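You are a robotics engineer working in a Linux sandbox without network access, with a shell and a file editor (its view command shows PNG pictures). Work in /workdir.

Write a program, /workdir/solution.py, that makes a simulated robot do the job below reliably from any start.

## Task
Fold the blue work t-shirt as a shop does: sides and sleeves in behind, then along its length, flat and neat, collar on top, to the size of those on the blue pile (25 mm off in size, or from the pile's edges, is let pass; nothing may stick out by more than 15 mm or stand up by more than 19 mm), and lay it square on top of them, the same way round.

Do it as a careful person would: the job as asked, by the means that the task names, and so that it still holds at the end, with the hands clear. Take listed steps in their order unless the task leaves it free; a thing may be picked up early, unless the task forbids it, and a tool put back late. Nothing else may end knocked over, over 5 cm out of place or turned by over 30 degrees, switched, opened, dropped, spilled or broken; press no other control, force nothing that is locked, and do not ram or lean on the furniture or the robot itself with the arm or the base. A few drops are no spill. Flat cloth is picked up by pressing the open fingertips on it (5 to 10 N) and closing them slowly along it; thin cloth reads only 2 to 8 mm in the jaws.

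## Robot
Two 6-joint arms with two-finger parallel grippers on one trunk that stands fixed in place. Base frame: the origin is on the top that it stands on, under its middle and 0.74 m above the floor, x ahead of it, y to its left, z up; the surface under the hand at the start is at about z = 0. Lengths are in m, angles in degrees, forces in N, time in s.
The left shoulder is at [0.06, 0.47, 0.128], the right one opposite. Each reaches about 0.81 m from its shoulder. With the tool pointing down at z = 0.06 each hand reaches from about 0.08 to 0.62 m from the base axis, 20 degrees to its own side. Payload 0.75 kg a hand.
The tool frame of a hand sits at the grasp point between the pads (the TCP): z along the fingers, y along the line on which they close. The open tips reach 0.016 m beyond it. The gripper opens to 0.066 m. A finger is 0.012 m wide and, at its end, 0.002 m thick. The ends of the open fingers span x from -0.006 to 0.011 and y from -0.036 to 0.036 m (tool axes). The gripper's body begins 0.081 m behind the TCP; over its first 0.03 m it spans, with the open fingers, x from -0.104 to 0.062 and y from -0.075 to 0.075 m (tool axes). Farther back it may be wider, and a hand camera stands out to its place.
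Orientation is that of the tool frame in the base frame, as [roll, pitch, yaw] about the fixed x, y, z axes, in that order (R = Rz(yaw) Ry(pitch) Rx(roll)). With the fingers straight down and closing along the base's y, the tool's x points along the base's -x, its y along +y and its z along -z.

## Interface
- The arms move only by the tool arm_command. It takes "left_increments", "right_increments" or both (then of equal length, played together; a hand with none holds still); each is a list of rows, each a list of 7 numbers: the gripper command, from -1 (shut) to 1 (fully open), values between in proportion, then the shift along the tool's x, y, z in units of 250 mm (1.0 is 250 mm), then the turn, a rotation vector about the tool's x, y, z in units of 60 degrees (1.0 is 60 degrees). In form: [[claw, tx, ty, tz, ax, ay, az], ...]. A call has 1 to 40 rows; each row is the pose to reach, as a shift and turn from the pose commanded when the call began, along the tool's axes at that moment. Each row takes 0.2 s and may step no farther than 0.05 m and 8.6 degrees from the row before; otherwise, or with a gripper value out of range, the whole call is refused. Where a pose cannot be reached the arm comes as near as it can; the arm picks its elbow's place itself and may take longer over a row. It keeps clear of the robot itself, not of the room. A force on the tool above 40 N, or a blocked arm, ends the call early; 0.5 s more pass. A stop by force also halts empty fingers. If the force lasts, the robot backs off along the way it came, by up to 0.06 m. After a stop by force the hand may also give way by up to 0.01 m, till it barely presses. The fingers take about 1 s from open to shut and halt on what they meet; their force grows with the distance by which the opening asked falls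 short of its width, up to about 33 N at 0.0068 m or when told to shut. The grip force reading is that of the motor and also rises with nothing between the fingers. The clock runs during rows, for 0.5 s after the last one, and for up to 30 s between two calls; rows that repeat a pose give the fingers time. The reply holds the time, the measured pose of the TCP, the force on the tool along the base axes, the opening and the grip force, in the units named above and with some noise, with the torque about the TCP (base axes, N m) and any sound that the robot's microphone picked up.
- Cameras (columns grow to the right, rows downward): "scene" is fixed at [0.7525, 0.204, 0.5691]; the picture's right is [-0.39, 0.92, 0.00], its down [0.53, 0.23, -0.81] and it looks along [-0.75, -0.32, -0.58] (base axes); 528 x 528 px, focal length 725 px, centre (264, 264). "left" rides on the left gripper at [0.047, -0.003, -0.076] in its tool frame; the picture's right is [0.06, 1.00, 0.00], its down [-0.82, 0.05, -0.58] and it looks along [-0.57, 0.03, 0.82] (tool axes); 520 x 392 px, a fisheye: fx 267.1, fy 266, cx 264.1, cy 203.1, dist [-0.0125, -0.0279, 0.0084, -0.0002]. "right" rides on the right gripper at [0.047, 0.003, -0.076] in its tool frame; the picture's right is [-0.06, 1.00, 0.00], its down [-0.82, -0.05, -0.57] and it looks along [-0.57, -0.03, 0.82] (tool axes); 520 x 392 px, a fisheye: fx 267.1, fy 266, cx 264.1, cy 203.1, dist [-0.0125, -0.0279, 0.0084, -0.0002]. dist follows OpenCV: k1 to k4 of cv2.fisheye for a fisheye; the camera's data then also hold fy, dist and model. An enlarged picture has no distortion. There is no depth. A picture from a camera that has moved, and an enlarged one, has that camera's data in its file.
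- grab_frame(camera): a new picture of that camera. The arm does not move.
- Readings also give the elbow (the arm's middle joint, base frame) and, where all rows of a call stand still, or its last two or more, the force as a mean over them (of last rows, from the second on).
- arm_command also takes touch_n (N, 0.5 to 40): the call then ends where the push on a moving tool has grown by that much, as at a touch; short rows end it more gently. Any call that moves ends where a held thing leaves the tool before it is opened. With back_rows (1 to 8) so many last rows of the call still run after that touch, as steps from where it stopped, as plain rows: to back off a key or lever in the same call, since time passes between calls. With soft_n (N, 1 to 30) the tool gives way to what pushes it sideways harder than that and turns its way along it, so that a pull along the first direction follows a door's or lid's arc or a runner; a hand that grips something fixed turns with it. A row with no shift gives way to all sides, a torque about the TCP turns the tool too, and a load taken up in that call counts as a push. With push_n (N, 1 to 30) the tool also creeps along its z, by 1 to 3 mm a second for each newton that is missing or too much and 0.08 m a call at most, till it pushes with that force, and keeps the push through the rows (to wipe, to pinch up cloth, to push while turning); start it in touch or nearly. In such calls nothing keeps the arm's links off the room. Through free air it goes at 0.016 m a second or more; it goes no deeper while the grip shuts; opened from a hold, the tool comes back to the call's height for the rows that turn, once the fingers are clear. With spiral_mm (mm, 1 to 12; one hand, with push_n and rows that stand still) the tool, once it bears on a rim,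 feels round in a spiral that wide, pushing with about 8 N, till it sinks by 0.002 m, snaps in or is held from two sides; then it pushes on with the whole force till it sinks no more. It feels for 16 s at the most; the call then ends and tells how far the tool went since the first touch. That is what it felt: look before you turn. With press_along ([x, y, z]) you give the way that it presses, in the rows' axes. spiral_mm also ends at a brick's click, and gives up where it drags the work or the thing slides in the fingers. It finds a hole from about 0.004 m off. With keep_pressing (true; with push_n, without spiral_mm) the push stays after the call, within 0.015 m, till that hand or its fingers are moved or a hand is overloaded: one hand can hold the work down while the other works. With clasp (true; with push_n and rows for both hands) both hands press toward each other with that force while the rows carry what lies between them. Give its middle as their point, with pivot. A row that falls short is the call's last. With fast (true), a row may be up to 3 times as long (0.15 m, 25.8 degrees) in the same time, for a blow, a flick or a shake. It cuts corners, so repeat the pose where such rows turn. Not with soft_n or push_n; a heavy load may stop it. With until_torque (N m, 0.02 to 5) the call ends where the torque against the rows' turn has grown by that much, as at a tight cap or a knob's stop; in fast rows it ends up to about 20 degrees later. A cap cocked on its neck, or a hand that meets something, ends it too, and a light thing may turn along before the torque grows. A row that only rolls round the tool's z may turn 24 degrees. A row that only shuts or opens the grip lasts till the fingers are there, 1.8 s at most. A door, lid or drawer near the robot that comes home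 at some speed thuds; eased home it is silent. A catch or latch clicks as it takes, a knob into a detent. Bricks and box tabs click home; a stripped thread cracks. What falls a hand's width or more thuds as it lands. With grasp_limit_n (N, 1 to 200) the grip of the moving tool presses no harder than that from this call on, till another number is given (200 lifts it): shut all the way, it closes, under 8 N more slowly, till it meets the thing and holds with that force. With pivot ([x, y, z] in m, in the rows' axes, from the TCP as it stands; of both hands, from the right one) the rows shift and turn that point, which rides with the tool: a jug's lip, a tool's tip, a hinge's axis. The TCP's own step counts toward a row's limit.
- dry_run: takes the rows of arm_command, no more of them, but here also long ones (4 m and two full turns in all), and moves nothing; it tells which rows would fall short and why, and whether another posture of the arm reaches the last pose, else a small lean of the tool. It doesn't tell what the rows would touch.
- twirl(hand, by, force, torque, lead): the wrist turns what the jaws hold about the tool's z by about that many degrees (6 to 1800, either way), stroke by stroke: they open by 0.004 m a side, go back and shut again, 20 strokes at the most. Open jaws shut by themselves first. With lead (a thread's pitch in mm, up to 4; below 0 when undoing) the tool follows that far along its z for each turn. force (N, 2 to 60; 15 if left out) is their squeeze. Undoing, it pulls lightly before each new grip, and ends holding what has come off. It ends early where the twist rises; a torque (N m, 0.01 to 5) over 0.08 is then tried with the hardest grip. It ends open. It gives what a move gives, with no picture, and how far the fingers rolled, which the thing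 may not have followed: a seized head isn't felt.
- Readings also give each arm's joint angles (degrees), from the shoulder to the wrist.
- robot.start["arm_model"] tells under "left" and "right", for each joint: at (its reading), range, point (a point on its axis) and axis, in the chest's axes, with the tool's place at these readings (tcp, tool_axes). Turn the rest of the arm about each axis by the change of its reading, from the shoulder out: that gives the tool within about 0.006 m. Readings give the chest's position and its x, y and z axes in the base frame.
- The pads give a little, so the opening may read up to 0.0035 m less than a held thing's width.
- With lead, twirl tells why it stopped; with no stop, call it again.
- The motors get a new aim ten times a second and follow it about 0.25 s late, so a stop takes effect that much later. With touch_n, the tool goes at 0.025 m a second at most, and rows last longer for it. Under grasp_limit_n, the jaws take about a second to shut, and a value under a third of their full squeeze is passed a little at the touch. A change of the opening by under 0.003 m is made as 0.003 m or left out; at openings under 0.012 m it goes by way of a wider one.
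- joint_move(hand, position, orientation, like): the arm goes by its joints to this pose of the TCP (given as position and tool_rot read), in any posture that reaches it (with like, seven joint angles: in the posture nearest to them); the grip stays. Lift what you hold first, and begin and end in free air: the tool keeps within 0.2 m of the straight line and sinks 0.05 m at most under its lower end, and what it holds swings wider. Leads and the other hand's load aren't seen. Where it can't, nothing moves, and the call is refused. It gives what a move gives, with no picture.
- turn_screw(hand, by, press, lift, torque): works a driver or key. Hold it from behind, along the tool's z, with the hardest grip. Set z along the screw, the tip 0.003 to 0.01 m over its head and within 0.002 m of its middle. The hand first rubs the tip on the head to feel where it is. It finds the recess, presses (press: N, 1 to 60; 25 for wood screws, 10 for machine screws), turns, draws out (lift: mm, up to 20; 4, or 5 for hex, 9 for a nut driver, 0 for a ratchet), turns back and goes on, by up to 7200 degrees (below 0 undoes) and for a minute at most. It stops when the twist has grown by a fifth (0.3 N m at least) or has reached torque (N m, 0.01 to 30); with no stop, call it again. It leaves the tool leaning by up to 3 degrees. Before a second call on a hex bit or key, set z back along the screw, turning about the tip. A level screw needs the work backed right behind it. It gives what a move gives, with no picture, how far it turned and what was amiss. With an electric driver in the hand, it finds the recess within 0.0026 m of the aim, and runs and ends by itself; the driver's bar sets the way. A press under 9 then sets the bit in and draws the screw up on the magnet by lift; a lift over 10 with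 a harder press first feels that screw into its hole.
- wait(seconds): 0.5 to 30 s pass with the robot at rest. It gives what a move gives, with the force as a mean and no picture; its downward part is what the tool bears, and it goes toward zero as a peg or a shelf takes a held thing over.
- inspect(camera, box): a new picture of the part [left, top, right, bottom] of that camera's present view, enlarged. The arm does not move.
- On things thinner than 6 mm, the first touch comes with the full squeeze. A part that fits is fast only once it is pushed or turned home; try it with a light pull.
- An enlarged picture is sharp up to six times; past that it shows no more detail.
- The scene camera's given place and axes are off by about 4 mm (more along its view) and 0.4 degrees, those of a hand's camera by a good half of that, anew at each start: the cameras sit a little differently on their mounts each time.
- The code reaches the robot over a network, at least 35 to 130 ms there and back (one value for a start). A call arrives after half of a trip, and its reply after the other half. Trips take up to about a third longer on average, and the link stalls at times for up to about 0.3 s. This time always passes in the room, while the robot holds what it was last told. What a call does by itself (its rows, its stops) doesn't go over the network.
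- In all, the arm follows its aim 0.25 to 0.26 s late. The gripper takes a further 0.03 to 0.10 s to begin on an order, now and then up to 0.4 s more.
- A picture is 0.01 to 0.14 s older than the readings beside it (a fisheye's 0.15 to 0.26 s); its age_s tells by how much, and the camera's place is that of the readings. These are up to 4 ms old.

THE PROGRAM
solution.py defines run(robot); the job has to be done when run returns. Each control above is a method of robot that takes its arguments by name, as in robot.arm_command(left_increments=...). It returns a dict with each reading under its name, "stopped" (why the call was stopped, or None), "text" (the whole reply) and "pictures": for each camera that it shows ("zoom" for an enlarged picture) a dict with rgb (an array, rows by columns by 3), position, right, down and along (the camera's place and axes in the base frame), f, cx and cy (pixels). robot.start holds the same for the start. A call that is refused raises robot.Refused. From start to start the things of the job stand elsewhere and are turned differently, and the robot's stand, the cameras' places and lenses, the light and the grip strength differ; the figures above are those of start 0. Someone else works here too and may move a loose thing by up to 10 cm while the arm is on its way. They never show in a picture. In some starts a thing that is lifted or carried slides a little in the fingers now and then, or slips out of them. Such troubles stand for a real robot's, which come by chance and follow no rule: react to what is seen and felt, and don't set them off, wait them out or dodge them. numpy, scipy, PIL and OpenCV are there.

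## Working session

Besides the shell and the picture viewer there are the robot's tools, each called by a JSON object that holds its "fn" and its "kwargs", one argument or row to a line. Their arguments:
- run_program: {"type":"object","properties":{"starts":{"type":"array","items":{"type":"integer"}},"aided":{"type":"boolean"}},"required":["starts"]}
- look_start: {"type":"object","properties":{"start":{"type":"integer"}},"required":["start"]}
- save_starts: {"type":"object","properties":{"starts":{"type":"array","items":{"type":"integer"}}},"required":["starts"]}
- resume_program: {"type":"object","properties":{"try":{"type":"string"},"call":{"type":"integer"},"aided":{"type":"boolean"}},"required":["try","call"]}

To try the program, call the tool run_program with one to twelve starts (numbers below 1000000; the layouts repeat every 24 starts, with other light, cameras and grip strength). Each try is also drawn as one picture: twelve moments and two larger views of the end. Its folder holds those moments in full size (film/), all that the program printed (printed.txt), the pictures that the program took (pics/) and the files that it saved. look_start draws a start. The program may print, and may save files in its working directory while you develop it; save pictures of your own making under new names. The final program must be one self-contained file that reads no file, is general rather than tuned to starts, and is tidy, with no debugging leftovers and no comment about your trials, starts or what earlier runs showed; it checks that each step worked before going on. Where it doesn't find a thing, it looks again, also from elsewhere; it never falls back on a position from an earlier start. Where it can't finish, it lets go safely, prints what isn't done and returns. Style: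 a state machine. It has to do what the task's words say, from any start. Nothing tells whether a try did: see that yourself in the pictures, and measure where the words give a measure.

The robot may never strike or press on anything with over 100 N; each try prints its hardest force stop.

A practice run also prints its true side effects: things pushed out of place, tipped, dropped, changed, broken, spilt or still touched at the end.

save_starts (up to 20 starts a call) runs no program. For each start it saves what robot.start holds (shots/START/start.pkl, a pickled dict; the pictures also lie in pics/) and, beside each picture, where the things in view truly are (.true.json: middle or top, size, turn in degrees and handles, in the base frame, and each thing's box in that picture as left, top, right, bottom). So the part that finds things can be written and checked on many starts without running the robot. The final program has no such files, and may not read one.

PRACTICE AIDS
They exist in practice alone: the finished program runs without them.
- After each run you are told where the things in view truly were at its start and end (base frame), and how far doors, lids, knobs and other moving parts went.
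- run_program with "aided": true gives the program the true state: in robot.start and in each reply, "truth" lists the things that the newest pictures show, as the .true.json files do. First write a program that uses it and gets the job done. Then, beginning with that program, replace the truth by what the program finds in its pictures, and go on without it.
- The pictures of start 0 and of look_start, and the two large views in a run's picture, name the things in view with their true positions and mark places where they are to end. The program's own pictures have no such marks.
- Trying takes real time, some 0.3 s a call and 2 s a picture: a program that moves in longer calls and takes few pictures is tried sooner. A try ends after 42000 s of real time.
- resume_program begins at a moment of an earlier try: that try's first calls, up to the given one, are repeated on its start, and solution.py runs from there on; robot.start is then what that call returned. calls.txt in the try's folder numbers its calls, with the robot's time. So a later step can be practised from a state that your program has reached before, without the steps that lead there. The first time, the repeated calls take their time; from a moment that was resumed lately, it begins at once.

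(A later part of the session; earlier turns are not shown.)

```bash
cd /workdir; sed -n 180,282p dev/job.py
```

```text
        up_the_side = unit(self.heap.inward(self.corner) + 0.3 * unit(self.shoulder - self.corner))
        corner = self.corner + (0.021 + 0.008 * self.retries) * up_the_side
        grips = {LEFT: (corner, self.arm[LEFT].reaching(at(corner, 0), spare=26)[1]),
                 RIGHT: (shoulder, self.arm[RIGHT].reaching(at(shoulder, 0), heading(-inward))[1])}
        self.hands.pinch(grips, opening=0.046)
        too_thick = self.hands.opening(LEFT) > 0.007 and self.retries < 2
        if too_thick or not self.hands.lifts(self.both(at(corner - [0.03, 0], 0.15), at(shoulder - [0.03, 0], 0.15))):
            self.hands.release(*HANDS)
            self.find_ends(self.shoulder, self.corner)
            return self.pick_up
        rest = self.resting_place(self.pile)
        self.hands.carry({LEFT: self.arm[LEFT].reaching(at(rest - [0, 0.14], 0.27)), **self.escort(self.pile)},
                         {LEFT: self.arm[LEFT].reaching(at(rest - [0, 0.06], PILE_HEIGHT + 0.06))},
                         {LEFT: self.arm[LEFT].reaching(at(rest, PILE_HEIGHT + 0.012))})
        self.hands.grip({LEFT: 0.04})
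        self.hands.move({LEFT: self.arm[LEFT].reaching(at(rest + [0, 0.03], 0.14))})
        note(self, "rested")
        return self.fetch_pile

    def fetch_pile(self):
        """Pushes the pile, with the hem corner on it, to where both hands can reach over it."""
        for _ in range(6):
            self.find_pile()
            ahead = self.pile.centre[1] - self.WORK_Y
            if ahead < 0.02 and abs(self.pile.heading) < 8 or ahead < 0.005:
                return self.take_corner
            goal = np.clip(self.pile.centre[0], *self.WORK_X), min(self.WORK_Y, self.pile.centre[1] - 0.025)
            self.push_pile(self.pile.moved(goal, 0), 0.022, self.escort)
            if not self.hands.holds(RIGHT):
                raise Failed("the shoulder was lost from the hand")
        raise Failed("the pile could not be pushed within reach")

    def take_corner(self):
        """The left hand takes the hem corner from the pile again."""
        expected = self.resting_place(self.pile) + [0.01, 0]
        self.corner = self.scout.find("the hem corner", lambda views: corner_on_pile(views, self.pile, expected),
                                      around([expected], 0.085))
        self.corner_in_fingers = 0.019 + 0.01 * self.retries
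        spot = self.corner - [0, self.corner_in_fingers]
        note(self, "spot", spot)
        self.hands.pinch({LEFT: (spot, self.arm[LEFT].reaching(at(spot, PILE_HEIGHT), spare=26)[1])},
                         floor=PILE_HEIGHT, opening=0.05)
        if self.hands.lifts({LEFT: self.arm[LEFT].reaching(at(spot + [0, 0.01], 0.12))}, least=0.00165):
            return self.spread
        self.hands.release(LEFT)
        return self.take_corner

    def spread(self):
        """Hangs the shirt from the shoulder and the hem corner, and lays it face up across the pile."""
        hem_y = max(self.pile.centre[1] + 0.275, 0.4)
        top_y = hem_y - SHOULDER_TO_CORNER + self.corner_in_fingers - 0.014
        self.hands.carry(self.both((0.36, self.corner[1] + 0.03, 0.25), (0.4, top_y - 0.03, 0.45)),
                         self.both((0.45, hem_y, 0.57), (0.47, top_y, 0.55)),
                         self.both((0.55, hem_y, 0.56), (0.56, top_y, 0.52)), rest=2)
        note(self, "up")
        self.hands.carry(self.both((0.55, hem_y - 0.007, 0.472), (0.55, top_y, 0.435)),
                         self.both((0.225, hem_y - 0.01, 0.18), (0.26, top_y, 0.135)),
                         self.both((0.208, hem_y - 0.007, 0.1), (0.243, top_y, 0.07)), step=0.04)
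        self.hands.grip(dict.fromkeys(HANDS, 0.046))
        self.hands.move(self.both((0.24, hem_y + 0.02, 0.19), (0.26, top_y - 0.02, 0.18)))
        self.find_flat(area((0.28, 0.62), (top_y - 0.13, hem_y + 0.07)))
        return self.pull_hem if self.flat.pleat > 0.02 else self.fold_sides

    def pull_hem(self):
        """Slides the far hem corner outward to draw a pleat out of the hem."""
        points = self.flat.outline.points
        start = points[self.flat.corner] + 0.014 * self.flat.outline.inward(points[self.flat.corner], 0.025)
        self.hands.make_way(LEFT, [start])
        self.hands.slide(LEFT, start, start + self.flat.pleat * (self.flat.outward + 0.1 * self.flat.down), 0.013)
        self.find_flat(area((0.28, 0.62), (points[:, 1].min() - 0.06, points[:, 1].max() + 0.06)))
        return self.pull_hem if self.flat.pleat > 0.028 and not self.retries else self.fold_sides

    def fold_sides(self):
        """Hangs the shirt along the far side's fold, then lays it back and forth so the near side goes under."""
        shoulder, hem = self.flat.fold_line(STRIP_WIDTH)
        down = unit(hem - shoulder)
        shoulder, hem, yaw = shoulder + 0.015 * down, hem - 0.015 * down, heading(down)
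        note(self, "side", shoulder, hem)
        self.hands.pinch({LEFT: (hem, self.arm[LEFT].reaching(at(hem, 0), yaw - 180, yaw - 180, spare=26)[1]),
                          RIGHT: (shoulder, self.arm[RIGHT].reaching(at(shoulder, 0), yaw, yaw)[1])}, opening=0.045)
        span, width, near, hem_y = SHOULDER_TO_HEM - 0.024, STRIP_WIDTH, self.STRIP_NEAR_X, self.STRIP_HEM_Y

        def stop(x, z, left=(0.0, 0.0), slack=0.0, y=hem_y):
            return {LEFT: self.arm[LEFT].reaching((x + left[0], y - slack / 2, z + left[1]), -90),
                    RIGHT: self.arm[RIGHT].reaching((x, y - span + slack / 2, z), 90)}

        if not self.hands.lifts(stop(0.45, 0.13, slack=0.03, y=hem[1]), step=0.04):
            self.hands.release(*HANDS)
            self.find_flat(around([shoulder, hem], 0.14))
            return self.fold_sides
        self.hands.carry(stop(0.39, 0.35, slack=0.01, y=hem[1] - 0.02), stop(0.37, 0.53, y=hem[1] - 0.07),
                         stop(0.37, 0.53), step=0.04, rest=2)
        note(self, "hang2")
        self.hands.carry(stop(0.37, 0.46, (0, 0.015)), stop(near, width + 0.016, (0.01, 0.013)), step=0.03, rest=2)
        note(self, "turn")
        far, on_pile = near + width + 0.001, (-0.005, PILE_HEIGHT)
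        self.hands.carry(stop(near + 0.56 * width, 0.605 * width, (0, 0.025)), stop(far, 0.04, on_pile),
                         stop(far + 0.013, 0.014, on_pile, 0.025), step=0.03)
        self.hands.grip(dict.fromkeys(HANDS, 0.03))
        self.hands.move(stop(far + 0.025, 0.13, on_pile, 0.01))
        self.find_strip(area((0.15, 0.59), (hem_y - span - 0.08, self.pile.centre[1] + 0.19)))
        return self.take_fold
```

```bash
cd /workdir; cat dev/motion.py; cat dev/fake2.py; cat dev/devtail.py; cat dev/build.py
```

```text
from find import *


# ------------------------------------------------------------------ motion

def claw_for(opening):
    return float(np.clip(opening / 0.033 - 1, -1, 1))


class Push:
    """One push on a long side that takes a flat box toward a goal: the place on it and where the box ends."""

    GYRATION, BALANCE, LONGEST = 0.03, -0.011, 0.3

    def __init__(self, box, goal, keep_from, share):
        self.box = box
        error = box.own(goal.centre)
        self.inward = inward = np.array([0.0, 1.0 if error[1] > 0 else -1.0])
        tangent = np.array([-inward[1], 0.0])
        slant = np.clip(wrap(heading(error) - heading(inward)), -25, 25)
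        way = direction(heading(inward) + slant)
        length = np.clip(error @ way, 0.025, self.LONGEST * share)
        depth, room = box.width / 2, (box.length / 2 - 0.055) * min(1, 2 * share)
        offsets = np.linspace(-room, room, 41)
        contacts = offsets[:, None] * tangent - (depth + 0.008) * inward + [self.BALANCE, 0]
        arms = -(offsets + depth * np.tan(np.radians(slant))) * np.cos(np.radians(slant))
        turns = np.degrees(arms * length / self.GYRATION)
        turns[turns * slant > 0] *= np.interp(abs(slant), (12, 20), (1, 1.6))  # it turns readily into a slanted push
        cramped = np.linalg.norm(box.centre + contacts @ box.axes().T - keep_from, axis=1) < 0.23
        best = (np.abs(turns - wrap(goal.heading - box.heading)) + 100 * cramped).argmin()
        self.slip = np.array([length * np.clip(0.5 * way[0] - 0.06, -0.14, 0.1), 0])
        self.contact = contacts[best] - self.slip / 2
        self.end = box.moved(box.point(*(way * length)), box.heading + turns[best])

    def path(self, clear=0.0, sag=0.0):
        """Places and headings of the finger tips from just outside the box on; they slip along it as they go."""
        return [(at(box.point(*(self.contact + beside)), z), box.heading + heading(self.inward))
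                for box, beside, z in ((self.box, -clear * self.inward, 0.011), (self.box, 0, 0.012),
                                       (self.end, self.slip + 0.01 * self.inward, 0.012 + sag))]


class Hands:
    """Moves the hands through true poses, and takes their pictures."""

    STEP, TURN = 0.048, 8.4
    PARKED = np.array([0.32, 0.42, 0.3])

    def __init__(self, robot):
        self.robot, self.reading = robot, robot.start
        self.arm = {hand: Arm(hand, robot.start) for hand in HANDS}
        self.aim = {hand: self._read(hand) for hand in HANDS}
        for hand, (place, axes) in self.aim.items():
            if np.abs(axes - tool(0)).max() < 0.025:  # a hand that is told to point down sags a little
                self.aim[hand] = place, tool(0)
        self.claw = {hand: claw_for(self.opening(hand)) for hand in HANDS}

    def _read(self, hand):
        turn = Rotation.from_euler("xyz", self.reading[hand + "_tool_rot"], degrees=True)
        return np.array(self.reading[hand + "_position"]), turn.as_matrix()

    def pose(self, hand):
        arm = self.arm[hand]
        return arm.corrected(arm.joints(self.reading), *self._read(hand))

    def tip(self, hand):
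        place, axes = self.pose(hand)
        return place + tip_offset(axes)

    def yaw(self, hand):
        return heading(self.pose(hand)[1][:, 1]) - 90

    def lag(self, hand):
        """How far the tool rests from its command."""
        return self._read(hand)[0] - self.aim[hand][0]

    def opening(self, hand):
        return self.reading[hand + "_gripper_width"]

    def look(self, hand):
        reply = self.robot.grab_frame(camera=hand)
        return View(self.arm[hand], reply["pictures"][hand], self.reading)

    def move(self, *stops, step=STEP, rest=0, openings=None):
        """Each stop maps hands to (place of the tips, axes). Returns why it ended early, or None."""
        for hand, opening in (openings or {}).items():
            self.claw[hand] = claw_for(opening)
        hands = [hand for hand in HANDS if any(hand in stop for stop in stops)]
        here, rows = {hand: self.aim[hand] for hand in hands}, []
        for stop in stops:
            there = dict(here)
            for hand, (tip, axes) in stop.items():
                there[hand] = self.arm[hand].motor_pose(tip - tip_offset(axes), axes)
            for row in self._between(here, there, step):
                row = {hand: self.arm[hand].within_reach(*row[hand]) for hand in hands}
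                rows += self._straight(here, row, step)
                here = row
        return self._play(rows + [here] * rest)

    def grip(self, openings):
        for hand, opening in openings.items():
            self.claw[hand] = claw_for(opening)
        return self._play([{hand: self.aim[hand] for hand in openings}])

    def holds(self, hand):
        return self.claw[hand] < -0.95 and self.opening(hand) > 0.0012

    def free(self):
        return [hand for hand in HANDS if not self.holds(hand)]

    def parked(self, hand):
        return self.PARKED * [1, -self.arm[hand].sign, 1], tool(0)

    def park(self, *hands):
        self.move({hand: self.parked(hand) for hand in hands})

    def make_way(self, hand, places):
        """Parks the other hand if it is free and near any of the places."""
        other = LEFT if hand == RIGHT else RIGHT
        apart = min(self.arm[hand].sign * (self.tip(other)[1] - place[1]) for place in places)
        if apart < 0.3 and not self.holds(other):
            self.park(other)

    def rise(self, *hands, by):
        self.move({hand: self.arm[hand].reaching(self.tip(hand) + [0, 0, by], self.yaw(hand)) for hand in hands})

    def let_go(self):
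        """Lowers what the hands hold, opens them and lifts them clear."""
        def at_height(z, hands):
            return {hand: self.arm[hand].leaning_out(at(self.tip(hand), z), self.pose(hand)[1]) for hand in hands}

        holding = [hand for hand in HANDS if self.holds(hand)]
        if holding:
            self.move(at_height(0.14, holding), step=0.03)
            self.grip(dict.fromkeys(holding, OPEN))
        self.move(at_height(0.25, HANDS))

    def hover(self, spots, floor, opening, come_in=0.11):
        """Brings the tips over their spots, each (xy, axes); returns how far they rest from there."""
        self.move(*({hand: self.arm[hand].leaning_out(at(xy, floor + height), axes)
                     for hand, (xy, axes) in spots.items()} for height in (come_in, 0.07)),
                  {hand: (at(xy, floor + 0.025), axes) for hand, (xy, axes) in spots.items()},
                  openings=dict.fromkeys(spots, opening))
        return {hand: self.tip(hand) - at(xy, floor + 0.025) for hand, (xy, _) in spots.items()}

    def give(self, hand, xy, force):
        """How far below a surface the tips must be sent to press on it with a force."""
        return force * max(self.arm[hand].radius(xy) ** 2 / 350, 0.0003) - 0.002

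    def pinch(self, grips, floor=0.0, opening=0.045, force=8, firm=0):
        """Presses the open tips on the cloth and shuts them; returns the poses that just bring them there."""
        off = self.hover(grips, floor, opening)
        note(self, "hover")
        asked = dict.fromkeys(grips, force)
        for _ in range(4):
            stopped = self.move({hand: (at(xy, floor - self.give(hand, xy, asked[hand])) - off[hand], axes)
                                 for hand, (xy, axes) in grips.items()}, step=0.02)
            missing = {hand: max(firm - self.reading[hand + "_wrist_force"][2], 0) for hand in grips}
            if stopped or not firm or max(missing.values()) < 1.5:
                break
            asked = {hand: asked[hand] + min(missing[hand], 12) for hand in grips}
        self.grip(dict.fromkeys(grips, 0))
        return {hand: (at(xy, self.tip(hand)[2]) - off[hand], axes) for hand, (xy, axes) in grips.items()}

    def lifts(self, stop, least=0.0012, **how):
        """Lifts what was just pinched; if a hand has too little of it, all is set down again."""
        down = {hand: (self.tip(hand) + [0, 0, 0.012], self.pose(hand)[1]) for hand in stop}
        if min(map(self.opening, stop)) > least:
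            if not self.move(stop, **how) and min(map(self.opening, stop)) > least:
                return True
            self.move(down, step=0.025)
        return False

    def release(self, *hands):
        self.grip(dict.fromkeys(hands, 0.046))
        self.rise(*hands, by=0.15)

    def take_ridge(self, pressed, thin):
        """Lets the ridge of lifted cloth stand, with the layers that have risen into it, and takes all of it.

        The ridge is lower at the hands that hold only a thin part of it.
        """
        def over(height, more=0.0):
            return {hand: self.arm[hand].leaning_out(tip + [0, 0, height + more * (hand not in thin)], axes)
                    for hand, (tip, axes) in pressed.items()}

        self.move(over(0.085), over(0.028), step=0.015)
        self.grip(dict.fromkeys(pressed, 0.06))
        note(self, "ridge")
        self.move(over(0.003, 0.008), step=0.012)
        self.grip(dict.fromkeys(pressed, 0))
        note(self, "regrip")

    def carry(self, *stops, **how):
        stopped = self.move(*stops, **how)
        if stopped:
            raise Failed(f"a hand did not get where it was sent ({stopped})")
        if not all(self.holds(hand) for hand in stops[0]):
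            raise Failed("the shirt slipped from a hand")

    def slide(self, hand, start, end, opening):
        """Presses on cloth and slides it over the table."""
        axes = self.arm[hand].reaching(at(max(start, end, key=self.arm[hand].radius), 0), spare=26)[1]
        off = self.hover({hand: (start, axes)}, 0.006, opening)[hand]
        self.move(*({hand: (at(xy, 0.006 - self.give(hand, xy, 5)) - off, axes)} for xy in (start, end)), step=0.02)
        self.move({hand: (at(end, 0.07), axes)})
        self.rise(hand, by=0.18)

    def push(self, box, goal, clear, escort=lambda box: {}):
        """Pushes a box low on its side with open finger tips; `escort` moves the other hand along with it."""
        for share in (1.0, 0.8, 0.6, 0.4, 0.25):
            push = Push(box, goal, self.arm[LEFT].shoulder[:2], share)
            near_wall = push.inward[1] < 0 and push.path(clear)[0][0][1] > self.arm[LEFT].shoulder[1] - 0.05
            sag = 0.007 if push.inward[1] > 0 else np.interp(push.end.centre[1], (0.0, 0.15), (-0.002, 0.003))
            ways = {hand: [self.arm[hand].reaching(tip, yaw, yaw, 0 if near_wall else 22)
                           for tip, yaw in push.path(clear, sag)] for hand in self.free()}
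            room = {hand: min(self.arm[hand].room(tip + [0, 0, up] - tip_offset(axes), axes)
                              for tip, axes in way for up in (0, 0.04)) for hand, way in ways.items()}
            hand = max(room, key=room.get)
            if room[hand] > 12 and (share < 0.5 or abs(push.end.heading - goal.heading) < 4):
                break
        way = ways[hand]
        self.make_way(hand, [tip for tip, _ in way])
        off = self.hover({hand: (way[0][0][:2], way[0][1])}, way[0][0][2], OPEN, 0.14)[hand]
        note(self, "hover")
        stopped = self.move(*({hand: (tip - off, axes), **escort(where)}
                              for (tip, axes), where in zip(way, (box, box, push.end))), step=0.018, rest=1)
        tip, axes = self.tip(hand), self.pose(hand)[1]
        back = tip[:2] - clear * direction(push.path()[-1][1])
        self.move(*({hand: self.arm[hand].leaning_out(at(back, z), axes)} for z in (0.02, 0.09, 0.16)))
        return box.moved(box.centre + (tip - way[1][0])[:2], box.heading) if stopped else push.end

    def stroke(self, strokes, floor, force=8):
        """Presses the tips down and draws them along; a stroke is two sets of spots, each (xy, axes)."""
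        off = self.hover(strokes[0][0], floor + 0.02, 0.034)

        def stop(spots, pressed):
            return {hand: (at(xy, floor + (-self.give(hand, xy, force) if pressed else 0.04)) - off[hand], axes)
                    for hand, (xy, axes) in spots.items()}

        self.move(*(stop(spots, pressed) for start, end in strokes for spots, pressed in
                    ((start, False), (start, True), (start, True), (end, True), (end, True), (end, False))))

    def _between(self, here, there, step):
        """Rows along straight lines; a wide swing of a joint goes by way of its middle."""
        joints = {hand: (self.arm[hand].inverse(*here[hand]), self.arm[hand].inverse(*there[hand])) for hand in here}
        if any(np.abs(a - b).max() > 130 or np.trace(here[hand][1].T @ there[hand][1]) < -0.3
               for hand, (a, b) in joints.items()):
            half = {hand: ((here[hand][0] + there[hand][0]) / 2, self.arm[hand].forward((a + b) / 2)[1])
                    for hand, (a, b) in joints.items()}
            return self._straight(here, half, step) + self._straight(half, there, step)
        return self._straight(here, there, step)

    def _straight(self, here, there, step):
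        shift = {hand: there[hand][0] - here[hand][0] for hand in here}
        turn = {hand: Rotation.from_matrix(here[hand][1].T @ there[hand][1]).as_rotvec() for hand in here}
        count = int(max(max(norm(shift[hand]) / step, np.degrees(norm(turn[hand])) / self.TURN) for hand in here)) + 1
        return [{hand: (here[hand][0] + shift[hand] * part,
                        here[hand][1] @ Rotation.from_rotvec(turn[hand] * part).as_matrix()) for hand in here}
                for part in np.arange(1, count + 1) / count]

    def _play(self, rows):
        """Sends rows; after one that falls short it goes on from where the hands are."""
        detours = 0
        while rows:
            self._send(rows[:40])
            hands = list(rows[0])
            short = "out of reach" in self.reading["text"] and any(norm(self.lag(hand)) > 0.025 for hand in hands)
            if not short and not self.reading["stopped"]:
                rows = rows[40:]
                continue
            here = {hand: self._read(hand) for hand in hands}
            self.aim.update(here)
            done = np.argmin([sum(norm(row[hand][0] - here[hand][0]) for hand in hands) for row in rows])
            rows, detours = rows[done + 2:], detours + 1
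            if self.reading["stopped"] or not rows or detours > 4:
                return self.reading["stopped"] or "out of reach"
            rows = self._straight(here, rows[0], self.STEP) + rows[1:]
        return None

    def _send(self, rows):
        increments = {}
        for hand in rows[0]:
            place, axes = self.aim[hand]
            increments[hand + "_increments"] = [
                [self.claw[hand], *(axes.T @ (row[hand][0] - place) / 0.25).tolist(),
                 *(Rotation.from_matrix(axes.T @ row[hand][1]).as_rotvec(degrees=True) / 60).tolist()]
                for row in rows]
        self.reading = self.robot.arm_command(**increments)
        self.aim.update(rows[-1])
"""kinematic dry run with synthetic charts: python dev/fake2.py layouts"""
import sys,os,pickle,importlib.util,cv2,collections; sys.path.insert(0,'/workdir/dev')
import numpy as np
from fake import Fake
from kin import *
W=pickle.load(open('/workdir/dev/worlds.pk','rb'))
def go(n):
    d=f'/tmp/fake_start{n}'; os.system(f'rm -rf {d}; mkdir {d}'); os.chdir(d)
    sp=importlib.util.spec_from_file_location('sol','/workdir/solution.py'); m=importlib.util.module_from_spec(sp); sp.loader.exec_module(m)
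    w={'pile':m.Box(**W[n][0]),'shirt':W[n][1],'tag':''}; end=W[n][2]; Real=m.Chart; rng=np.random.default_rng(n+int(os.environ.get('SEED',0)))
    class Chart(Real):
        def __init__(s,views,z,grid=Real.GRID):
            s.grid=G=grid; M=np.zeros(G.xy.shape[:2],np.uint8); B=w['pile']; L,H=B.length/2,B.width/2
            pile=np.array([B.point(*p) for p in((L,H),(L,-H),(-L+.03,-H),(-L,-.075),(-L+.015,0),(-L,.075),(-L+.03,H))])
            for P in(pile,w['shirt']):
                if P is not None: cv2.fillPoly(M,[np.rint((np.array(P)-G.origin)/G.cell)[:,::-1].astype(np.int32)],1)
            s.share=M*1.; s.seen=M<9; s.dark=G.xy[...,1]<end
    m.Chart=Chart; m.Calibration.solve=lambda s:999; m.Hands.look=lambda s,h:w.__setitem__('looks',w.get('looks',0)+1)
    m.balance_colours=lambda v:0; m.corner_on_pile=lambda v,p,e:e; m.measure_top=lambda *a:(0,np.zeros(2))
    note=m.note; times=[]
    def hook(job,tag,*a):
        if tag=='hover': return
        w['tag']=tag; y=w['pile'].centre[1]; times.append(f"{tag}:{f.r['time_s']:.0f}")
        if tag=='slide_heap': w['shirt']=w['shirt']+(lambda s:s)(m.unit(job.arm['left'].shoulder[:2]-job.corner)*(job.arm['left'].radius(job.corner)-.68))*np.clip((w['shirt'][:,1:]-job.shoulder[1])/.2,.25,1)
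        if tag=='rested': w['shirt']=None
        if tag=='up': w['shirt']=np.array([(.57,0),(.55,-.56),(.36,-.65),(.29,-.625),(.18,-.62),(.17,0)])+[.01,y+.27]
        if tag=='plan': w['pile']=w['pile'].moved(a[0]+rng.normal(0,.008,2),a[1]+rng.normal(0,3))
        if tag=='hang2': w['shirt']=np.array([(.45,.01),(.45,-.625),(.40,-.66),(.33,-.645),(.26,-.66),(.195,-.625),(.195,.01)])+[0,np.clip(y+.07,.185,.225)]
        if tag=='hang3': w['shirt']=None
        note(job,tag,*a)
    m.note=hook
    f=Fake(218); out=[]; import builtins,fake
    fake.print=lambda *a:out.append(w['tag']+' '+' '.join(map(str,a)))
    cmd=f.arm_command; arm=m.Arm('left',f.start)
    def command(**k):
        f.track=[]; r=dict(cmd(**k),text='')
        E=[arm.shoulder+(m.rot_z(-q[0])@m.rot_y(q[1]+arm.CRANK))[:,2]*arm.UPPER for h,q,_,_ in f.track if h=='left' and q is not None]
        e=max(E,key=lambda e:e[1]) if E else np.zeros(3)
        if e[1]>end+1.44-.095: out.append(f"{w['tag']} elbow {e.round(3)} wall {end+1.44:.2f}")
        if os.environ.get('TR') and w['tag'] in os.environ['TR'].split(','):
            for h,q,p,A in f.track: print(w['tag'],h,(p+m.tip_offset(A)).round(3),A[:,2].round(2),None if q is None else q.round())
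        return r
    f.arm_command=command
    m.run(f); print('==',n,'time',f.r['time_s'],'calls',f.n,'looks',w['looks'],'pushes',open('log.txt').read().count('## plan'))
    if os.environ.get('T'): print(*times)
    for o in out[:int(os.environ.get('N',6))]: print('   ',o)
for n in sys.argv[1:]: go(int(n))
import sys; sys.path.insert(0,'/workdir/dev')
from rec import *
def zoom(r,p,size):
    c=r.start['pictures']['scene']; d=np.subtract(p,c['position']); k=c['f']/(d@c['along']); u,v=c['cx']+k*(d@c['right']),c['cy']+k*(d@c['down']); s=min(k*size,263)
    u,v=np.clip([u,v],s,527-s)
    try: r.inspect(camera='scene',box=[int(u-s),int(v-s),int(u+s),int(v+s)])
    except Exception as e: log('zoom',e)
_flat=Job.find_flat
def find_flat(job,points):
    r=job.hands.robot
    if 'shirt' not in r.truth: return _flat(job,points)
    o=largest_cloth(Chart(job.scout.scan(points,.29),ON_TABLE)); job.flat=f=FlatShirt(o); r.scene(); N=r.truth['shirt']['neck']; P=o.points
    k=np.flatnonzero((P[:,0]>N[0]+.02)&(P[:,0]<N[0]+.095)); best=int(k[P[k,1].argmin()])
    log('   neck found',f.neck is not None and P[f.neck],'truth',P[best],f.is_spread())
    if not f.is_spread(): _flat(job,points)
Job.find_flat=find_flat
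def note(job,tag,*a):
    hands=getattr(job,'hands',job); r=hands.robot; real='fake' not in os.getcwd()
    if tag=='hover':
        if real:
            old=r.tag; r.tag='hover'
            for h in HANDS:
                if hands.tip(h)[2]<.1: hands.look(h)
            r.tag=old
        return
    r.tag=tag.replace('_','')
    if tag in('regrip','hang3','mid') and real:
        for h in HANDS: hands.look(h)
        zoom(r,(.32,-.09,.05) if tag in('lifted','regrip') else (.36,.13,.05) if tag!='hang3' else (.15,.13,.2),.17 if tag in('lifted','regrip') else .26)
    if tag in('laid','patted') and real: zoom(r,(.36,.13,.06),.25)
    if tag in('ridge','regrip'): return
    log('##',tag,*[{k:np.round(v,3).tolist() for k,v in x.items()} if isinstance(x,dict) else np.round(x,3) for x in a])
    if tag in('up','rested','hang2','turn','hang3','down','laid','patted','smoothed','end','fold_sides','take_fold','spread','spot','pick_up','push') and real:
        r.scene()
        if tag in('push','laid','end','spread','take_fold','patted','smoothed'): log('   slabs',*[(r.truth[k]['centre'],r.truth[k]['yaw']) for k in('top','low') if k in r.truth])
    if tag in('patted','smoothed') and real:
        r.tag='sweep' if tag=='patted' else 'after'; c=job.pile.centre
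        for h,spots in((RIGHT,((-.1,-.09),(.03,-.1),(.15,-.09),(.13,0))),(LEFT,((-.1,.09),(.03,.1),(.15,.09),(0,0)))):
            hands.make_way(h,[c])
            for d in spots:
                hands.move({h:job.arm[h].reaching(at(c+d,.23),0,spare=8)},rest=1,openings={h:OPEN}); hands.look(h)
        r.tag='checking'; hands.move(job.pair(c,.18,90,.25))
    pickle.dump(({k:v for k,v in vars(job).items() if k in('shoulder','corner','heap','flat') and type(v).__name__=='ndarray'},{k:vars(v) for k,v in vars(job).items() if type(v).__name__=='Box'},job.hands.aim,job.hands.claw,{h:(a.offsets,a.mount) for h,a in job.arm.items()},job.scout.y_range),open(f's{r.n:03d}_{tag}.pk','wb'))
def run(robot):
    robot=Rec(robot); job=Job(robot); robot.hands=job.hands; exec(open('/workdir/dev/variants.py').read(),dict(globals(),job=job,n=START())); job.run()
"""python dev/build.py [dev] -> solution.py"""
import re,sys
dev=len(sys.argv)>1
parts=[open(f'/workdir/dev/{n}.py').read() for n in('core','find','motion','job')]
s=parts[0]+''.join('\n\n'+re.sub(r'^from \w+ import \*\n+','',p) for p in parts[1:])
if dev: s+='\n\n'+open('/workdir/dev/devtail.py').read()
else: s=re.sub(r'^ *note\(self.*\n','',s,flags=re.M)
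open('/workdir/solution.py','w').write(s); print(len(s.split('\n')),'lines')
```

```bash
cd /workdir; cat dev/core.py; cat dev/un.py dev/fz.py
```

```text
import cv2
import numpy as np
from scipy.ndimage import gaussian_filter1d, maximum_filter1d
from scipy.optimize import least_squares
from scipy.spatial.transform import Rotation

LEFT, RIGHT = "left", "right"
HANDS = (LEFT, RIGHT)
BLUE = 0.185
OPEN = 0.066
TOLERANCE = 0.025

# The work t-shirt, lying flat.
NECK_WIDTH, HEM_WIDTH = 0.158, 0.455
NECK_TO_CORNER, SHOULDER_TO_CORNER, SHOULDER_TO_HEM = 0.69, 0.605, 0.66
STRIP_WIDTH = 0.266  # with its sides folded in; it spreads to the pile's width as it is laid down
PILE_HEIGHT, SHIRT_TOP = 0.039, 0.053
ON_TABLE, ON_PILE, ON_SHIRT = 0.004, 0.028, 0.047


# ---------------------------------------------------------------- geometry

def rot_y(degrees):
    c, s = np.cos(np.radians(degrees)), np.sin(np.radians(degrees))
    return np.array([[c, 0, s], [0, 1, 0], [-s, 0, c]])


def rot_z(degrees):
    c, s = np.cos(np.radians(degrees)), np.sin(np.radians(degrees))
    return np.array([[c, -s, 0], [s, c, 0], [0, 0, 1]])


def heading(vector):
    return np.degrees(np.arctan2(vector[1], vector[0]))


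def direction(degrees):
    return np.array([np.cos(np.radians(degrees)), np.sin(np.radians(degrees))])


def wrap(degrees):
    return (degrees + 180) % 360 - 180


def norm(vector):
    return float(np.linalg.norm(vector))


def unit(vector):
    return np.asarray(vector, float) / norm(vector)


def at(xy, z):
    return np.array([xy[0], xy[1], z], float)


def lean(tilt, toward):
    """The turn that makes downward fingers point a little toward a heading."""
    return rot_z(toward) @ rot_y(-tilt) @ rot_z(-toward)


def tool(yaw, tilt=0.0, toward=0.0):
    """Fingers down, camera facing `yaw`, then leaned."""
    return lean(tilt, toward) @ rot_z(yaw) @ np.diag([-1.0, 1.0, -1.0])


def tip_offset(axes):
    """From the TCP to the point between the finger tips that touches a level surface first."""
    corners = np.array([[-0.005, 0, 0.016], [0.006, 0, 0.016]]) @ axes.T
    weights = np.exp(-(corners[:, 2] - corners[:, 2].min()) / 0.001)
    return weights @ corners / weights.sum()


class Arm:
    """Kinematics of one arm, with the errors of its joint readings and of its camera's mount and colours."""

    UPPER, FORE, HAND, SAG = np.hypot(0.3, 0.06), 0.3, 0.2, 0.012
    CRANK = np.degrees(np.arctan2(0.06, 0.3))
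    LOWEST = np.array([-175, -60, CRANK + 10, -175, 12, -175])
    HIGHEST = np.array([175, 70, 178, 175, 126, 175])

    def __init__(self, name, start):
        self.name = name
        self.sign = 1 if name == RIGHT else -1
        self.shoulder = np.add(start["chest position"], start["arm_model"][name]["point"][1])
        self.offsets = np.zeros(6)
        self.mount = np.zeros(6)
        self.cast = -0.05

    def joints(self, reading):
        return np.array(reading[self.name + "_joint angles"])[[0, 1, 3, 4, 5, 6]]

    def forward(self, q):
        base = rot_z(self.sign * q[0])
        fore = base @ rot_y(q[1] + q[2])
        axes = fore @ rot_z(self.sign * q[3]) @ rot_y(q[4]) @ rot_z(self.sign * q[5])
        elbow = self.shoulder + (base @ rot_y(q[1] + self.CRANK))[:, 2] * self.UPPER
        return elbow + fore[:, 2] * self.FORE + axes[:, 2] * self.HAND, axes

    def inverse(self, place, axes):
        """Joint angles for a pose; the arm is stretched toward one that is out of reach."""
        wrist = place - axes[:, 2] * self.HAND - self.shoulder
        cosine = (wrist @ wrist - self.UPPER ** 2 - self.FORE ** 2) / (2 * self.UPPER * self.FORE)
        bend = np.arccos(np.clip(cosine, -1, 1))
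        pitch = np.degrees(np.arctan2(norm(wrist[:2]), wrist[2])
                           - np.arctan2(self.FORE * np.sin(bend), self.UPPER + self.FORE * np.cos(bend)))
        rest = (rot_z(heading(wrist)) @ rot_y(pitch + np.degrees(bend))).T @ axes
        return np.array([self.sign * heading(wrist), pitch - self.CRANK, np.degrees(bend) + self.CRANK,
                         self.sign * heading(rest[:, 2]), np.degrees(np.arccos(np.clip(rest[2, 2], -1, 1))),
                         self.sign * heading([-rest[2, 0], rest[2, 1]])])

    def overreach(self, place, axes):
        """How far the wrist, which is aimed high to make up for its sag, lies beyond the arm's length."""
        return norm(place - axes[:, 2] * self.HAND + [0, 0, self.SAG] - self.shoulder) - self.UPPER - self.FORE

    def room(self, place, axes):
        """Degrees left to the nearest joint limit; below zero the pose is out of reach."""
        q = self.inverse(place, axes) - self.offsets
        return min((q - self.LOWEST).min(), (self.HIGHEST - q).min()) - 1000 * max(self.overreach(place, axes), 0)

    def elbow_out(self, tip, axes):
        """How far the elbow stands out sideways beyond the shoulder."""
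        q = np.radians(self.inverse(tip - tip_offset(axes), axes)[:2] + [0, self.CRANK])
        return -self.UPPER * np.sin(q[0]) * np.sin(q[1])

    def motor_pose(self, place, axes):
        """The pose that the motors read when the tool truly has the given one."""
        return self.forward(self.inverse(place, axes) - self.offsets)

    def within_reach(self, place, axes):
        """The pose, leaned away from the shoulder where the arm is too short for it."""
        for _ in range(40):
            if self.overreach(place, axes) < -0.002:
                break
            axes = Rotation.from_rotvec(0.02 * np.cross(axes[:, 2], unit(place - self.shoulder))).as_matrix() @ axes
        return place, axes

    def corrected(self, q, place, axes):
        """The true pose of something that rides on the tool and is read at the given pose."""
        read_place, read_axes = self.forward(q)
        true_place, true_axes = self.forward(q + self.offsets)
        turn = true_axes @ read_axes.T
        return true_place + turn @ (place - read_place), turn @ axes

    def radius(self, xy):
        return norm(np.asarray(xy)[:2] - self.shoulder[:2])

    def azimuth(self, xy):
        return heading(np.asarray(xy)[:2] - self.shoulder[:2])

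    def first_in_reach(self, tip, options, spare):
        """The tips' place and the first of the tool's axes that get there with room to spare in the joints."""
        tip = np.array(tip, float)
        return tip, max(options, key=lambda axes: min(self.room(tip - tip_offset(axes), axes), spare))

    def leaning_out(self, tip, axes):
        """The tips' place and the given tool, leaned outward as far as it takes to get there."""
        return self.first_in_reach(tip, [lean(tilt, self.azimuth(tip)) @ axes for tilt in range(0, 61, 2)], 6)

    def reaching(self, tip, yaw=None, toward=None, least=0, spare=20):
        """The tips' place and the most upright tool that gets there."""
        outward = self.azimuth(tip)
        most = int(np.interp(tip[2], (0.0, 0.15), (48, 90)))
        return self.first_in_reach(tip, [
            tool(outward if yaw is None else yaw, tilt, outward if toward is None else toward)
            for tilt in range(least, most + 1, 2)], spare)


# ------------------------------------------------------------------ vision

class Grid:
    """A raster over the table: rows run along x, columns along y."""

    def __init__(self, x_range, y_range, cell):
        self.origin, self.cell = np.array([x_range[0], y_range[0]]), cell
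        self.xy = np.stack(np.meshgrid(np.arange(*x_range, cell), np.arange(*y_range, cell), indexing="ij"), -1)

    def to_world(self, pixels):
        return self.origin + np.asarray(pixels, float)[..., ::-1] * self.cell

    def sample(self, image, xy):
        index = np.rint((np.asarray(xy) - self.origin) / self.cell).astype(int)
        index = np.clip(index, 0, np.array(image.shape[:2]) - 1)
        return image[index[..., 0], index[..., 1]]


def disc(radius):
    return cv2.getStructuringElement(cv2.MORPH_ELLIPSE, (2 * radius + 1, 2 * radius + 1))


def grow(mask, radius):
    return cv2.dilate(mask.astype(np.uint8), disc(radius)) > 0


def shrink(mask, radius):
    return cv2.erode(mask.astype(np.uint8), disc(radius)) > 0


class View:
    """A picture of a hand camera, placed by the calibrated arm."""

    FIELD = 262

    def __init__(self, arm, picture, reading):
        self.arm, self.q = arm, arm.joints(reading)
        self.rgb = np.asarray(picture["rgb"])
        self.read_place = np.array(picture["position"], float)
        self.read_axes = np.array([picture["right"], picture["down"], picture["along"]], float).T
        self.focal = np.array([picture["f"], picture["fy"]])
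        self.centre = np.array([picture["cx"], picture["cy"]]) - 0.5
        self.dist = np.array(picture["dist"])
        self.clear = self._clear_of_fingers(reading[arm.name + "_gripper_width"])

    def _clear_of_fingers(self, opening):
        rows, columns = np.mgrid[:self.rgb.shape[0], :self.rgb.shape[1]]
        u, v = columns - self.centre[0], rows - self.centre[1]
        side = np.abs(u - (0.06 * v + 2) * self.arm.sign * 0.5)
        tip = 1250 * opening
        fingers = (side > tip - 16 + 0.15 * (v + 55)) & (v > -66 + 0.3 * np.clip(side - tip, 0, 130))
        return (np.hypot(u, v) < self.FIELD) & ~fingers

    def pose(self):
        mount = self.arm.mount
        return self.arm.corrected(self.q, self.read_place + self.read_axes @ mount[3:],
                                  self.read_axes @ Rotation.from_rotvec(mount[:3]).as_matrix())

    def _spread(self, angle):
        return np.polyval(np.r_[self.dist[::-1], 1], angle ** 2)

    def project(self, xy, z):
        place, axes = self.pose()
        seen = (xy - place[:2]) @ axes[:2] + (z - place[2]) * axes[2]
        across = np.hypot(seen[..., 0], seen[..., 1]) + 1e-9
        angle = np.minimum(np.arctan2(across, seen[..., 2]), 1.3)
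        return self.centre + self.focal * seen[..., :2] * (angle * self._spread(angle) / across)[..., None]

    def rays(self, pixels):
        """Unit rays in the camera's own axes."""
        flat = (pixels - self.centre) / self.focal
        radius = angle = np.linalg.norm(flat, axis=-1) + 1e-9
        for _ in range(8):
            angle = radius / self._spread(angle)
        return np.column_stack([flat * (np.sin(angle) / radius)[:, None], np.cos(angle)])

    def from_above(self, grid, z):
        """The picture laid onto the plane at height z, and where it is valid."""
        pixels = self.project(grid.xy, z).astype(np.float32)
        valid = cv2.remap(self.clear.astype(np.uint8), pixels, None, cv2.INTER_NEAREST) > 0
        return cv2.remap(self.rgb, pixels, None, cv2.INTER_LINEAR), valid


def blueness(rgb):
    rgb = rgb.astype(np.float32)
    return (rgb[..., 2] - rgb[..., 0]) / (rgb[..., 2] + rgb[..., 0] + 20)


def balance_colours(views):
    """Takes each camera's colour cast from the light table top."""
    for arm in {view.arm for view in views}:
        pixels = np.concatenate([view.rgb[view.clear][::7] for view in views if view.arm is arm])
        light = pixels.max(-1)
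        arm.cast = float(np.median(blueness(pixels[(light > 0.8 * np.percentile(light, 85)) & (light < 252)])))


class Chart:
    """What several views show on the plane at height z, each weighted by its sharpness there."""

    GRID = Grid((0.04, 0.68), (-0.88, 0.88), 0.002)

    def __init__(self, views, z, grid=GRID):
        self.grid = grid
        cloth, bare, dark = (np.zeros(grid.xy.shape[:2]) for _ in range(3))
        for view in views:
            rgb, valid = view.from_above(grid, z)
            place = view.pose()[0]
            height = place[2] - z
            weight = valid * height / (((grid.xy - place[:2]) ** 2).sum(-1) + height ** 2) ** 1.5
            blue = blueness(rgb) - view.arm.cast > BLUE
            lit = rgb.max(-1) > 0.4 * np.percentile(view.rgb.max(-1)[view.clear], 85)
            cloth += weight * blue
            bare += weight * (lit & ~blue)
            dark += weight * ~(lit | blue)
        self.share = cloth / (cloth + bare + 1e-9)
        self.seen = cloth + bare > 0.5
        self.dark = dark > cloth + bare

    def cloth(self, agreement=0.7):
        return grow(shrink(shrink(grow(self.seen & (self.share > agreement), 3), 3), 2), 2)


class Calibration:
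    """Finds the arms' joint errors from features that several views of the table share."""

    GRID = Grid((-0.08, 0.64), (-0.8, 0.8), 0.0015)
    PLANE = 0.015
    SPREAD = np.tile(np.r_[1.5, 0.5, 0.5, 3, 3, 3, [0.004] * 3, [0.002] * 3], 2)

    def __init__(self, arms, views):
        self.arms, self.views = arms, views

    def solve(self):
        """Sets the errors in the arms; returns the fewest good matches that an arm has."""
        errors = np.concatenate([np.r_[arm.offsets, arm.mount] for arm in self.arms]) / self.SPREAD
        for gate, scales in ((0.12, (0.02, 0.005, 0.002)), (0.02, (0.002, 0.001))):
            self._match(gate)
            if len(self.bare) < 20:
                return 0
            for scale in scales:
                errors = least_squares(self._residuals, errors, args=(scale,), max_nfev=12).x
            self._apply(errors)
        good = np.abs(self._misses()[0]) < 0.002
        owner = np.array([view.arm.name for view in self.views])[self.pairs]
        return min(int((good & (owner == arm.name).any(1)).sum()) for arm in self.arms)

    def _apply(self, errors):
        for arm, own in zip(self.arms, (errors * self.SPREAD).reshape(2, 12)):
            arm.offsets, arm.mount = own[:6], own[6:]

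    def _features(self, view):
        rgb, valid = view.from_above(self.GRID, self.PLANE)
        grey = np.log(cv2.cvtColor(rgb, cv2.COLOR_RGB2GRAY).astype(np.float32) + 12) * valid
        mean = cv2.blur(grey, (61, 61)) / (cv2.blur(valid.astype(np.float32), (61, 61)) + 1e-3)
        image = (128 + 127 * np.tanh(3 * (grey - mean) * valid)).astype(np.uint8)
        sift = cv2.SIFT_create(2500, contrastThreshold=0.006)
        found = {point.pt: point for point in sift.detect(image, shrink(valid, 6).astype(np.uint8))
                 if point.size > 3}
        for point in found.values():
            point.angle = 0
        points, descriptors = sift.compute(image, list(found.values()))
        if not points:
            return None
        xy = self.GRID.to_world([point.pt for point in points])
        bare = self.GRID.sample(~grow(valid & (blueness(rgb) - view.arm.cast > BLUE), 16), xy)
        return xy, view.rays(view.project(xy, self.PLANE)), descriptors, bare

    def _match(self, gate):
        features = [self._features(view) for view in self.views]
        usable = [i for i, found in enumerate(features) if found is not None]
        pairs, rays, bare = [], [], []
        for i, j in ((i, j) for i in usable for j in usable if j < i):
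            (xy_a, rays_a, text_a, bare_a), (xy_b, rays_b, text_b, bare_b) = features[i], features[j]
            cost = (text_a ** 2).sum(1)[:, None] + (text_b ** 2).sum(1) - 2 * text_a @ text_b.T
            cost[np.hypot(xy_a[:, :1] - xy_b[:, 0], xy_a[:, 1:] - xy_b[:, 1]) > gate] = 1e6
            a, b = np.arange(len(cost)), cost.argmin(1)
            best, mutual = cost[a, b], cost.argmin(0)[b] == a
            cost[a, b] = 1e6
            keep = mutual & (best < 0.64 * cost.min(1)) & (best < 230 ** 2)
            a, b = a[keep], b[keep]
            if gate > 0.05 and len(a) >= 10:
                keep = cv2.estimateAffine2D(xy_a[a] * 1000, xy_b[b] * 1000, ransacReprojThreshold=10)[1]
                a, b = a[keep.ravel() > 0], b[keep.ravel() > 0]
            if len(a) >= 10:
                pairs += [(i, j)] * len(a)
                rays += zip(rays_a[a], rays_b[b])
                bare += list(bare_a[a] & bare_b[b])
        self.pairs, self.rays, self.bare = np.array(pairs), np.array(rays), np.array(bare)

    def _misses(self):
        """By what angle each pair of rays misses, and how far off the table's plane they meet."""
        places, axes = (np.array(part)[self.pairs] for part in zip(*(view.pose() for view in self.views)))
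        rays = np.einsum("nkij,nkj->nki", axes, self.rays)
        lengths = -places[..., 2] / rays[..., 2]
        base = places[:, 1] - places[:, 0]
        normal = np.cross(base, rays[:, 0] + rays[:, 1])
        normal /= np.linalg.norm(normal, axis=1, keepdims=True) + 1e-9
        apart = (places + rays * lengths[..., None])[..., :2]
        along = np.cross(normal, [0, 0, 1])[:, :2]
        return (((rays[:, 0] - rays[:, 1]) * normal).sum(1),
                ((apart[:, 0] - apart[:, 1]) * along).sum(1) * (-rays[..., 2] / lengths).min(1) * self.bare)

    def _residuals(self, errors, scale):
        self._apply(errors)
        misses = np.concatenate(self._misses()) / scale
        return np.r_[0.4 * np.sign(misses) * np.sqrt(np.log1p(misses ** 2)), errors]
"""python dev/un.py 039 : turn an unaided run's pictures into p*.pkl (tags g0,g1,.. by looking group) with calibration"""
import sys,json; sys.path.insert(0,'/workdir/dev')
from data import *
from multiprocessing import Pool
def mount(h):
    c=ST['pictures'][h]; A=Rotation.from_euler('xyz',ST[h+'_tool_rot'],degrees=True).as_matrix()
    return A.T@np.subtract(c['position'],ST[h+'_position']),A.T@np.array([c['right'],c['down'],c['along']]).T
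def convert(run):
    if os.path.exists(run+'/cal.pk'): return
    arms={h:Arm(h,ST) for h in HANDS}; P=[]; g=0; last=None
    for f in sorted(glob.glob(run+'/pics/*t.json')):
        k,h=os.path.basename(f)[:-5].split('_'); k=int(k)
        if k==0: continue
        p=json.load(open(f)); p['rgb']=cv2.imread(f[:-4]+'png')[...,::-1].copy(); t,R=mount(h)
        A=np.array([p['right'],p['down'],p['along']]).T@R.T; q=arms[h].inverse(np.array(p['position'])-A@t,A)
        if last and k-last>3: g+=1
        last=k; p.update(cam=h,n=k,g=g,truth=None,read={h+'_joint angles':np.insert(q,2,0),h+'_gripper_width':.066}); P.append(p)
    V=[View(arms[p['cam']],p,p['read']) for p in P[:20]]; balance_colours(V); n=Calibration(list(arms.values()),V).solve()
    for i,p in enumerate(P): pickle.dump(p,open(f"{run}/p{i:03d}_{'survey' if i<20 else 'g%d'%p['g']}_{p['cam']}.pkl",'wb'))
    pickle.dump({h:(a.offsets,a.mount) for h,a in arms.items()},open(run+'/cal.pk','wb'))
    print(name(run),n,arms[LEFT].offsets.round(1),[(g,[p['n'] for p in P if p['g']==g][0],sum(p['g']==g for p in P)) for g in range(1,g+1)],flush=True)
if __name__=='__main__':
    cv2.setNumThreads(1)
    for r in runs(sys.argv[1]): convert(r)
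    for r in runs(sys.argv[1]):
        G={}
        for f in sorted(glob.glob(r+'/p*.pkl'))[20:]:
            p=pickle.load(open(f,'rb')); G.setdefault(p['g'],[]).append((p['n'],f))
        g=sorted(G); gaps={b:G[b][0][0]-G[a][-1][0] for a,b in zip(g,g[1:])}; tags={}
        if gaps and max(gaps.values())>20:
            c=max(gaps,key=gaps.get); tags={c:'check',c-1:'turn',c-2:'up'}
            if gaps.get(c-2,99)<12: tags[c-3]='pleat'
            if g[-1]>c: tags[g[-1]]='end'
        for k in g:
            for n,f in G[k]:
                a=os.path.basename(f).split('_'); os.rename(f,f"{r}/{a[0]}_{tags.get(k,'g%d'%k)}_{a[2]}")
        print(name(r),tags)
"""python dev/fz.py runs tags cols w x0 x1 y0 y1 z : fused hand-camera orthos"""
import sys; sys.path.insert(0,'/workdir/dev')
from data import *
a=sys.argv[1:]; r=[float(x) for x in a[4:]]; w=int(a[3]); res=(r[3]-r[2])/w; ims=[];L=[]
for run in runs(a[0]):
    for tag in a[1].split(','):
        V,T=views(run,tag)
        if V: ims.append(cam.grid(np.clip(fuse(V,Grid(r[:2],r[2:4],res),r[4])*1.25,0,255).astype(np.uint8),r[:2],r[2:4],res,list(T.values()))); L.append(name(run)+' '+tag)
sheet(ims,'/workdir/viz/s.png',int(a[2]),w,L)
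```

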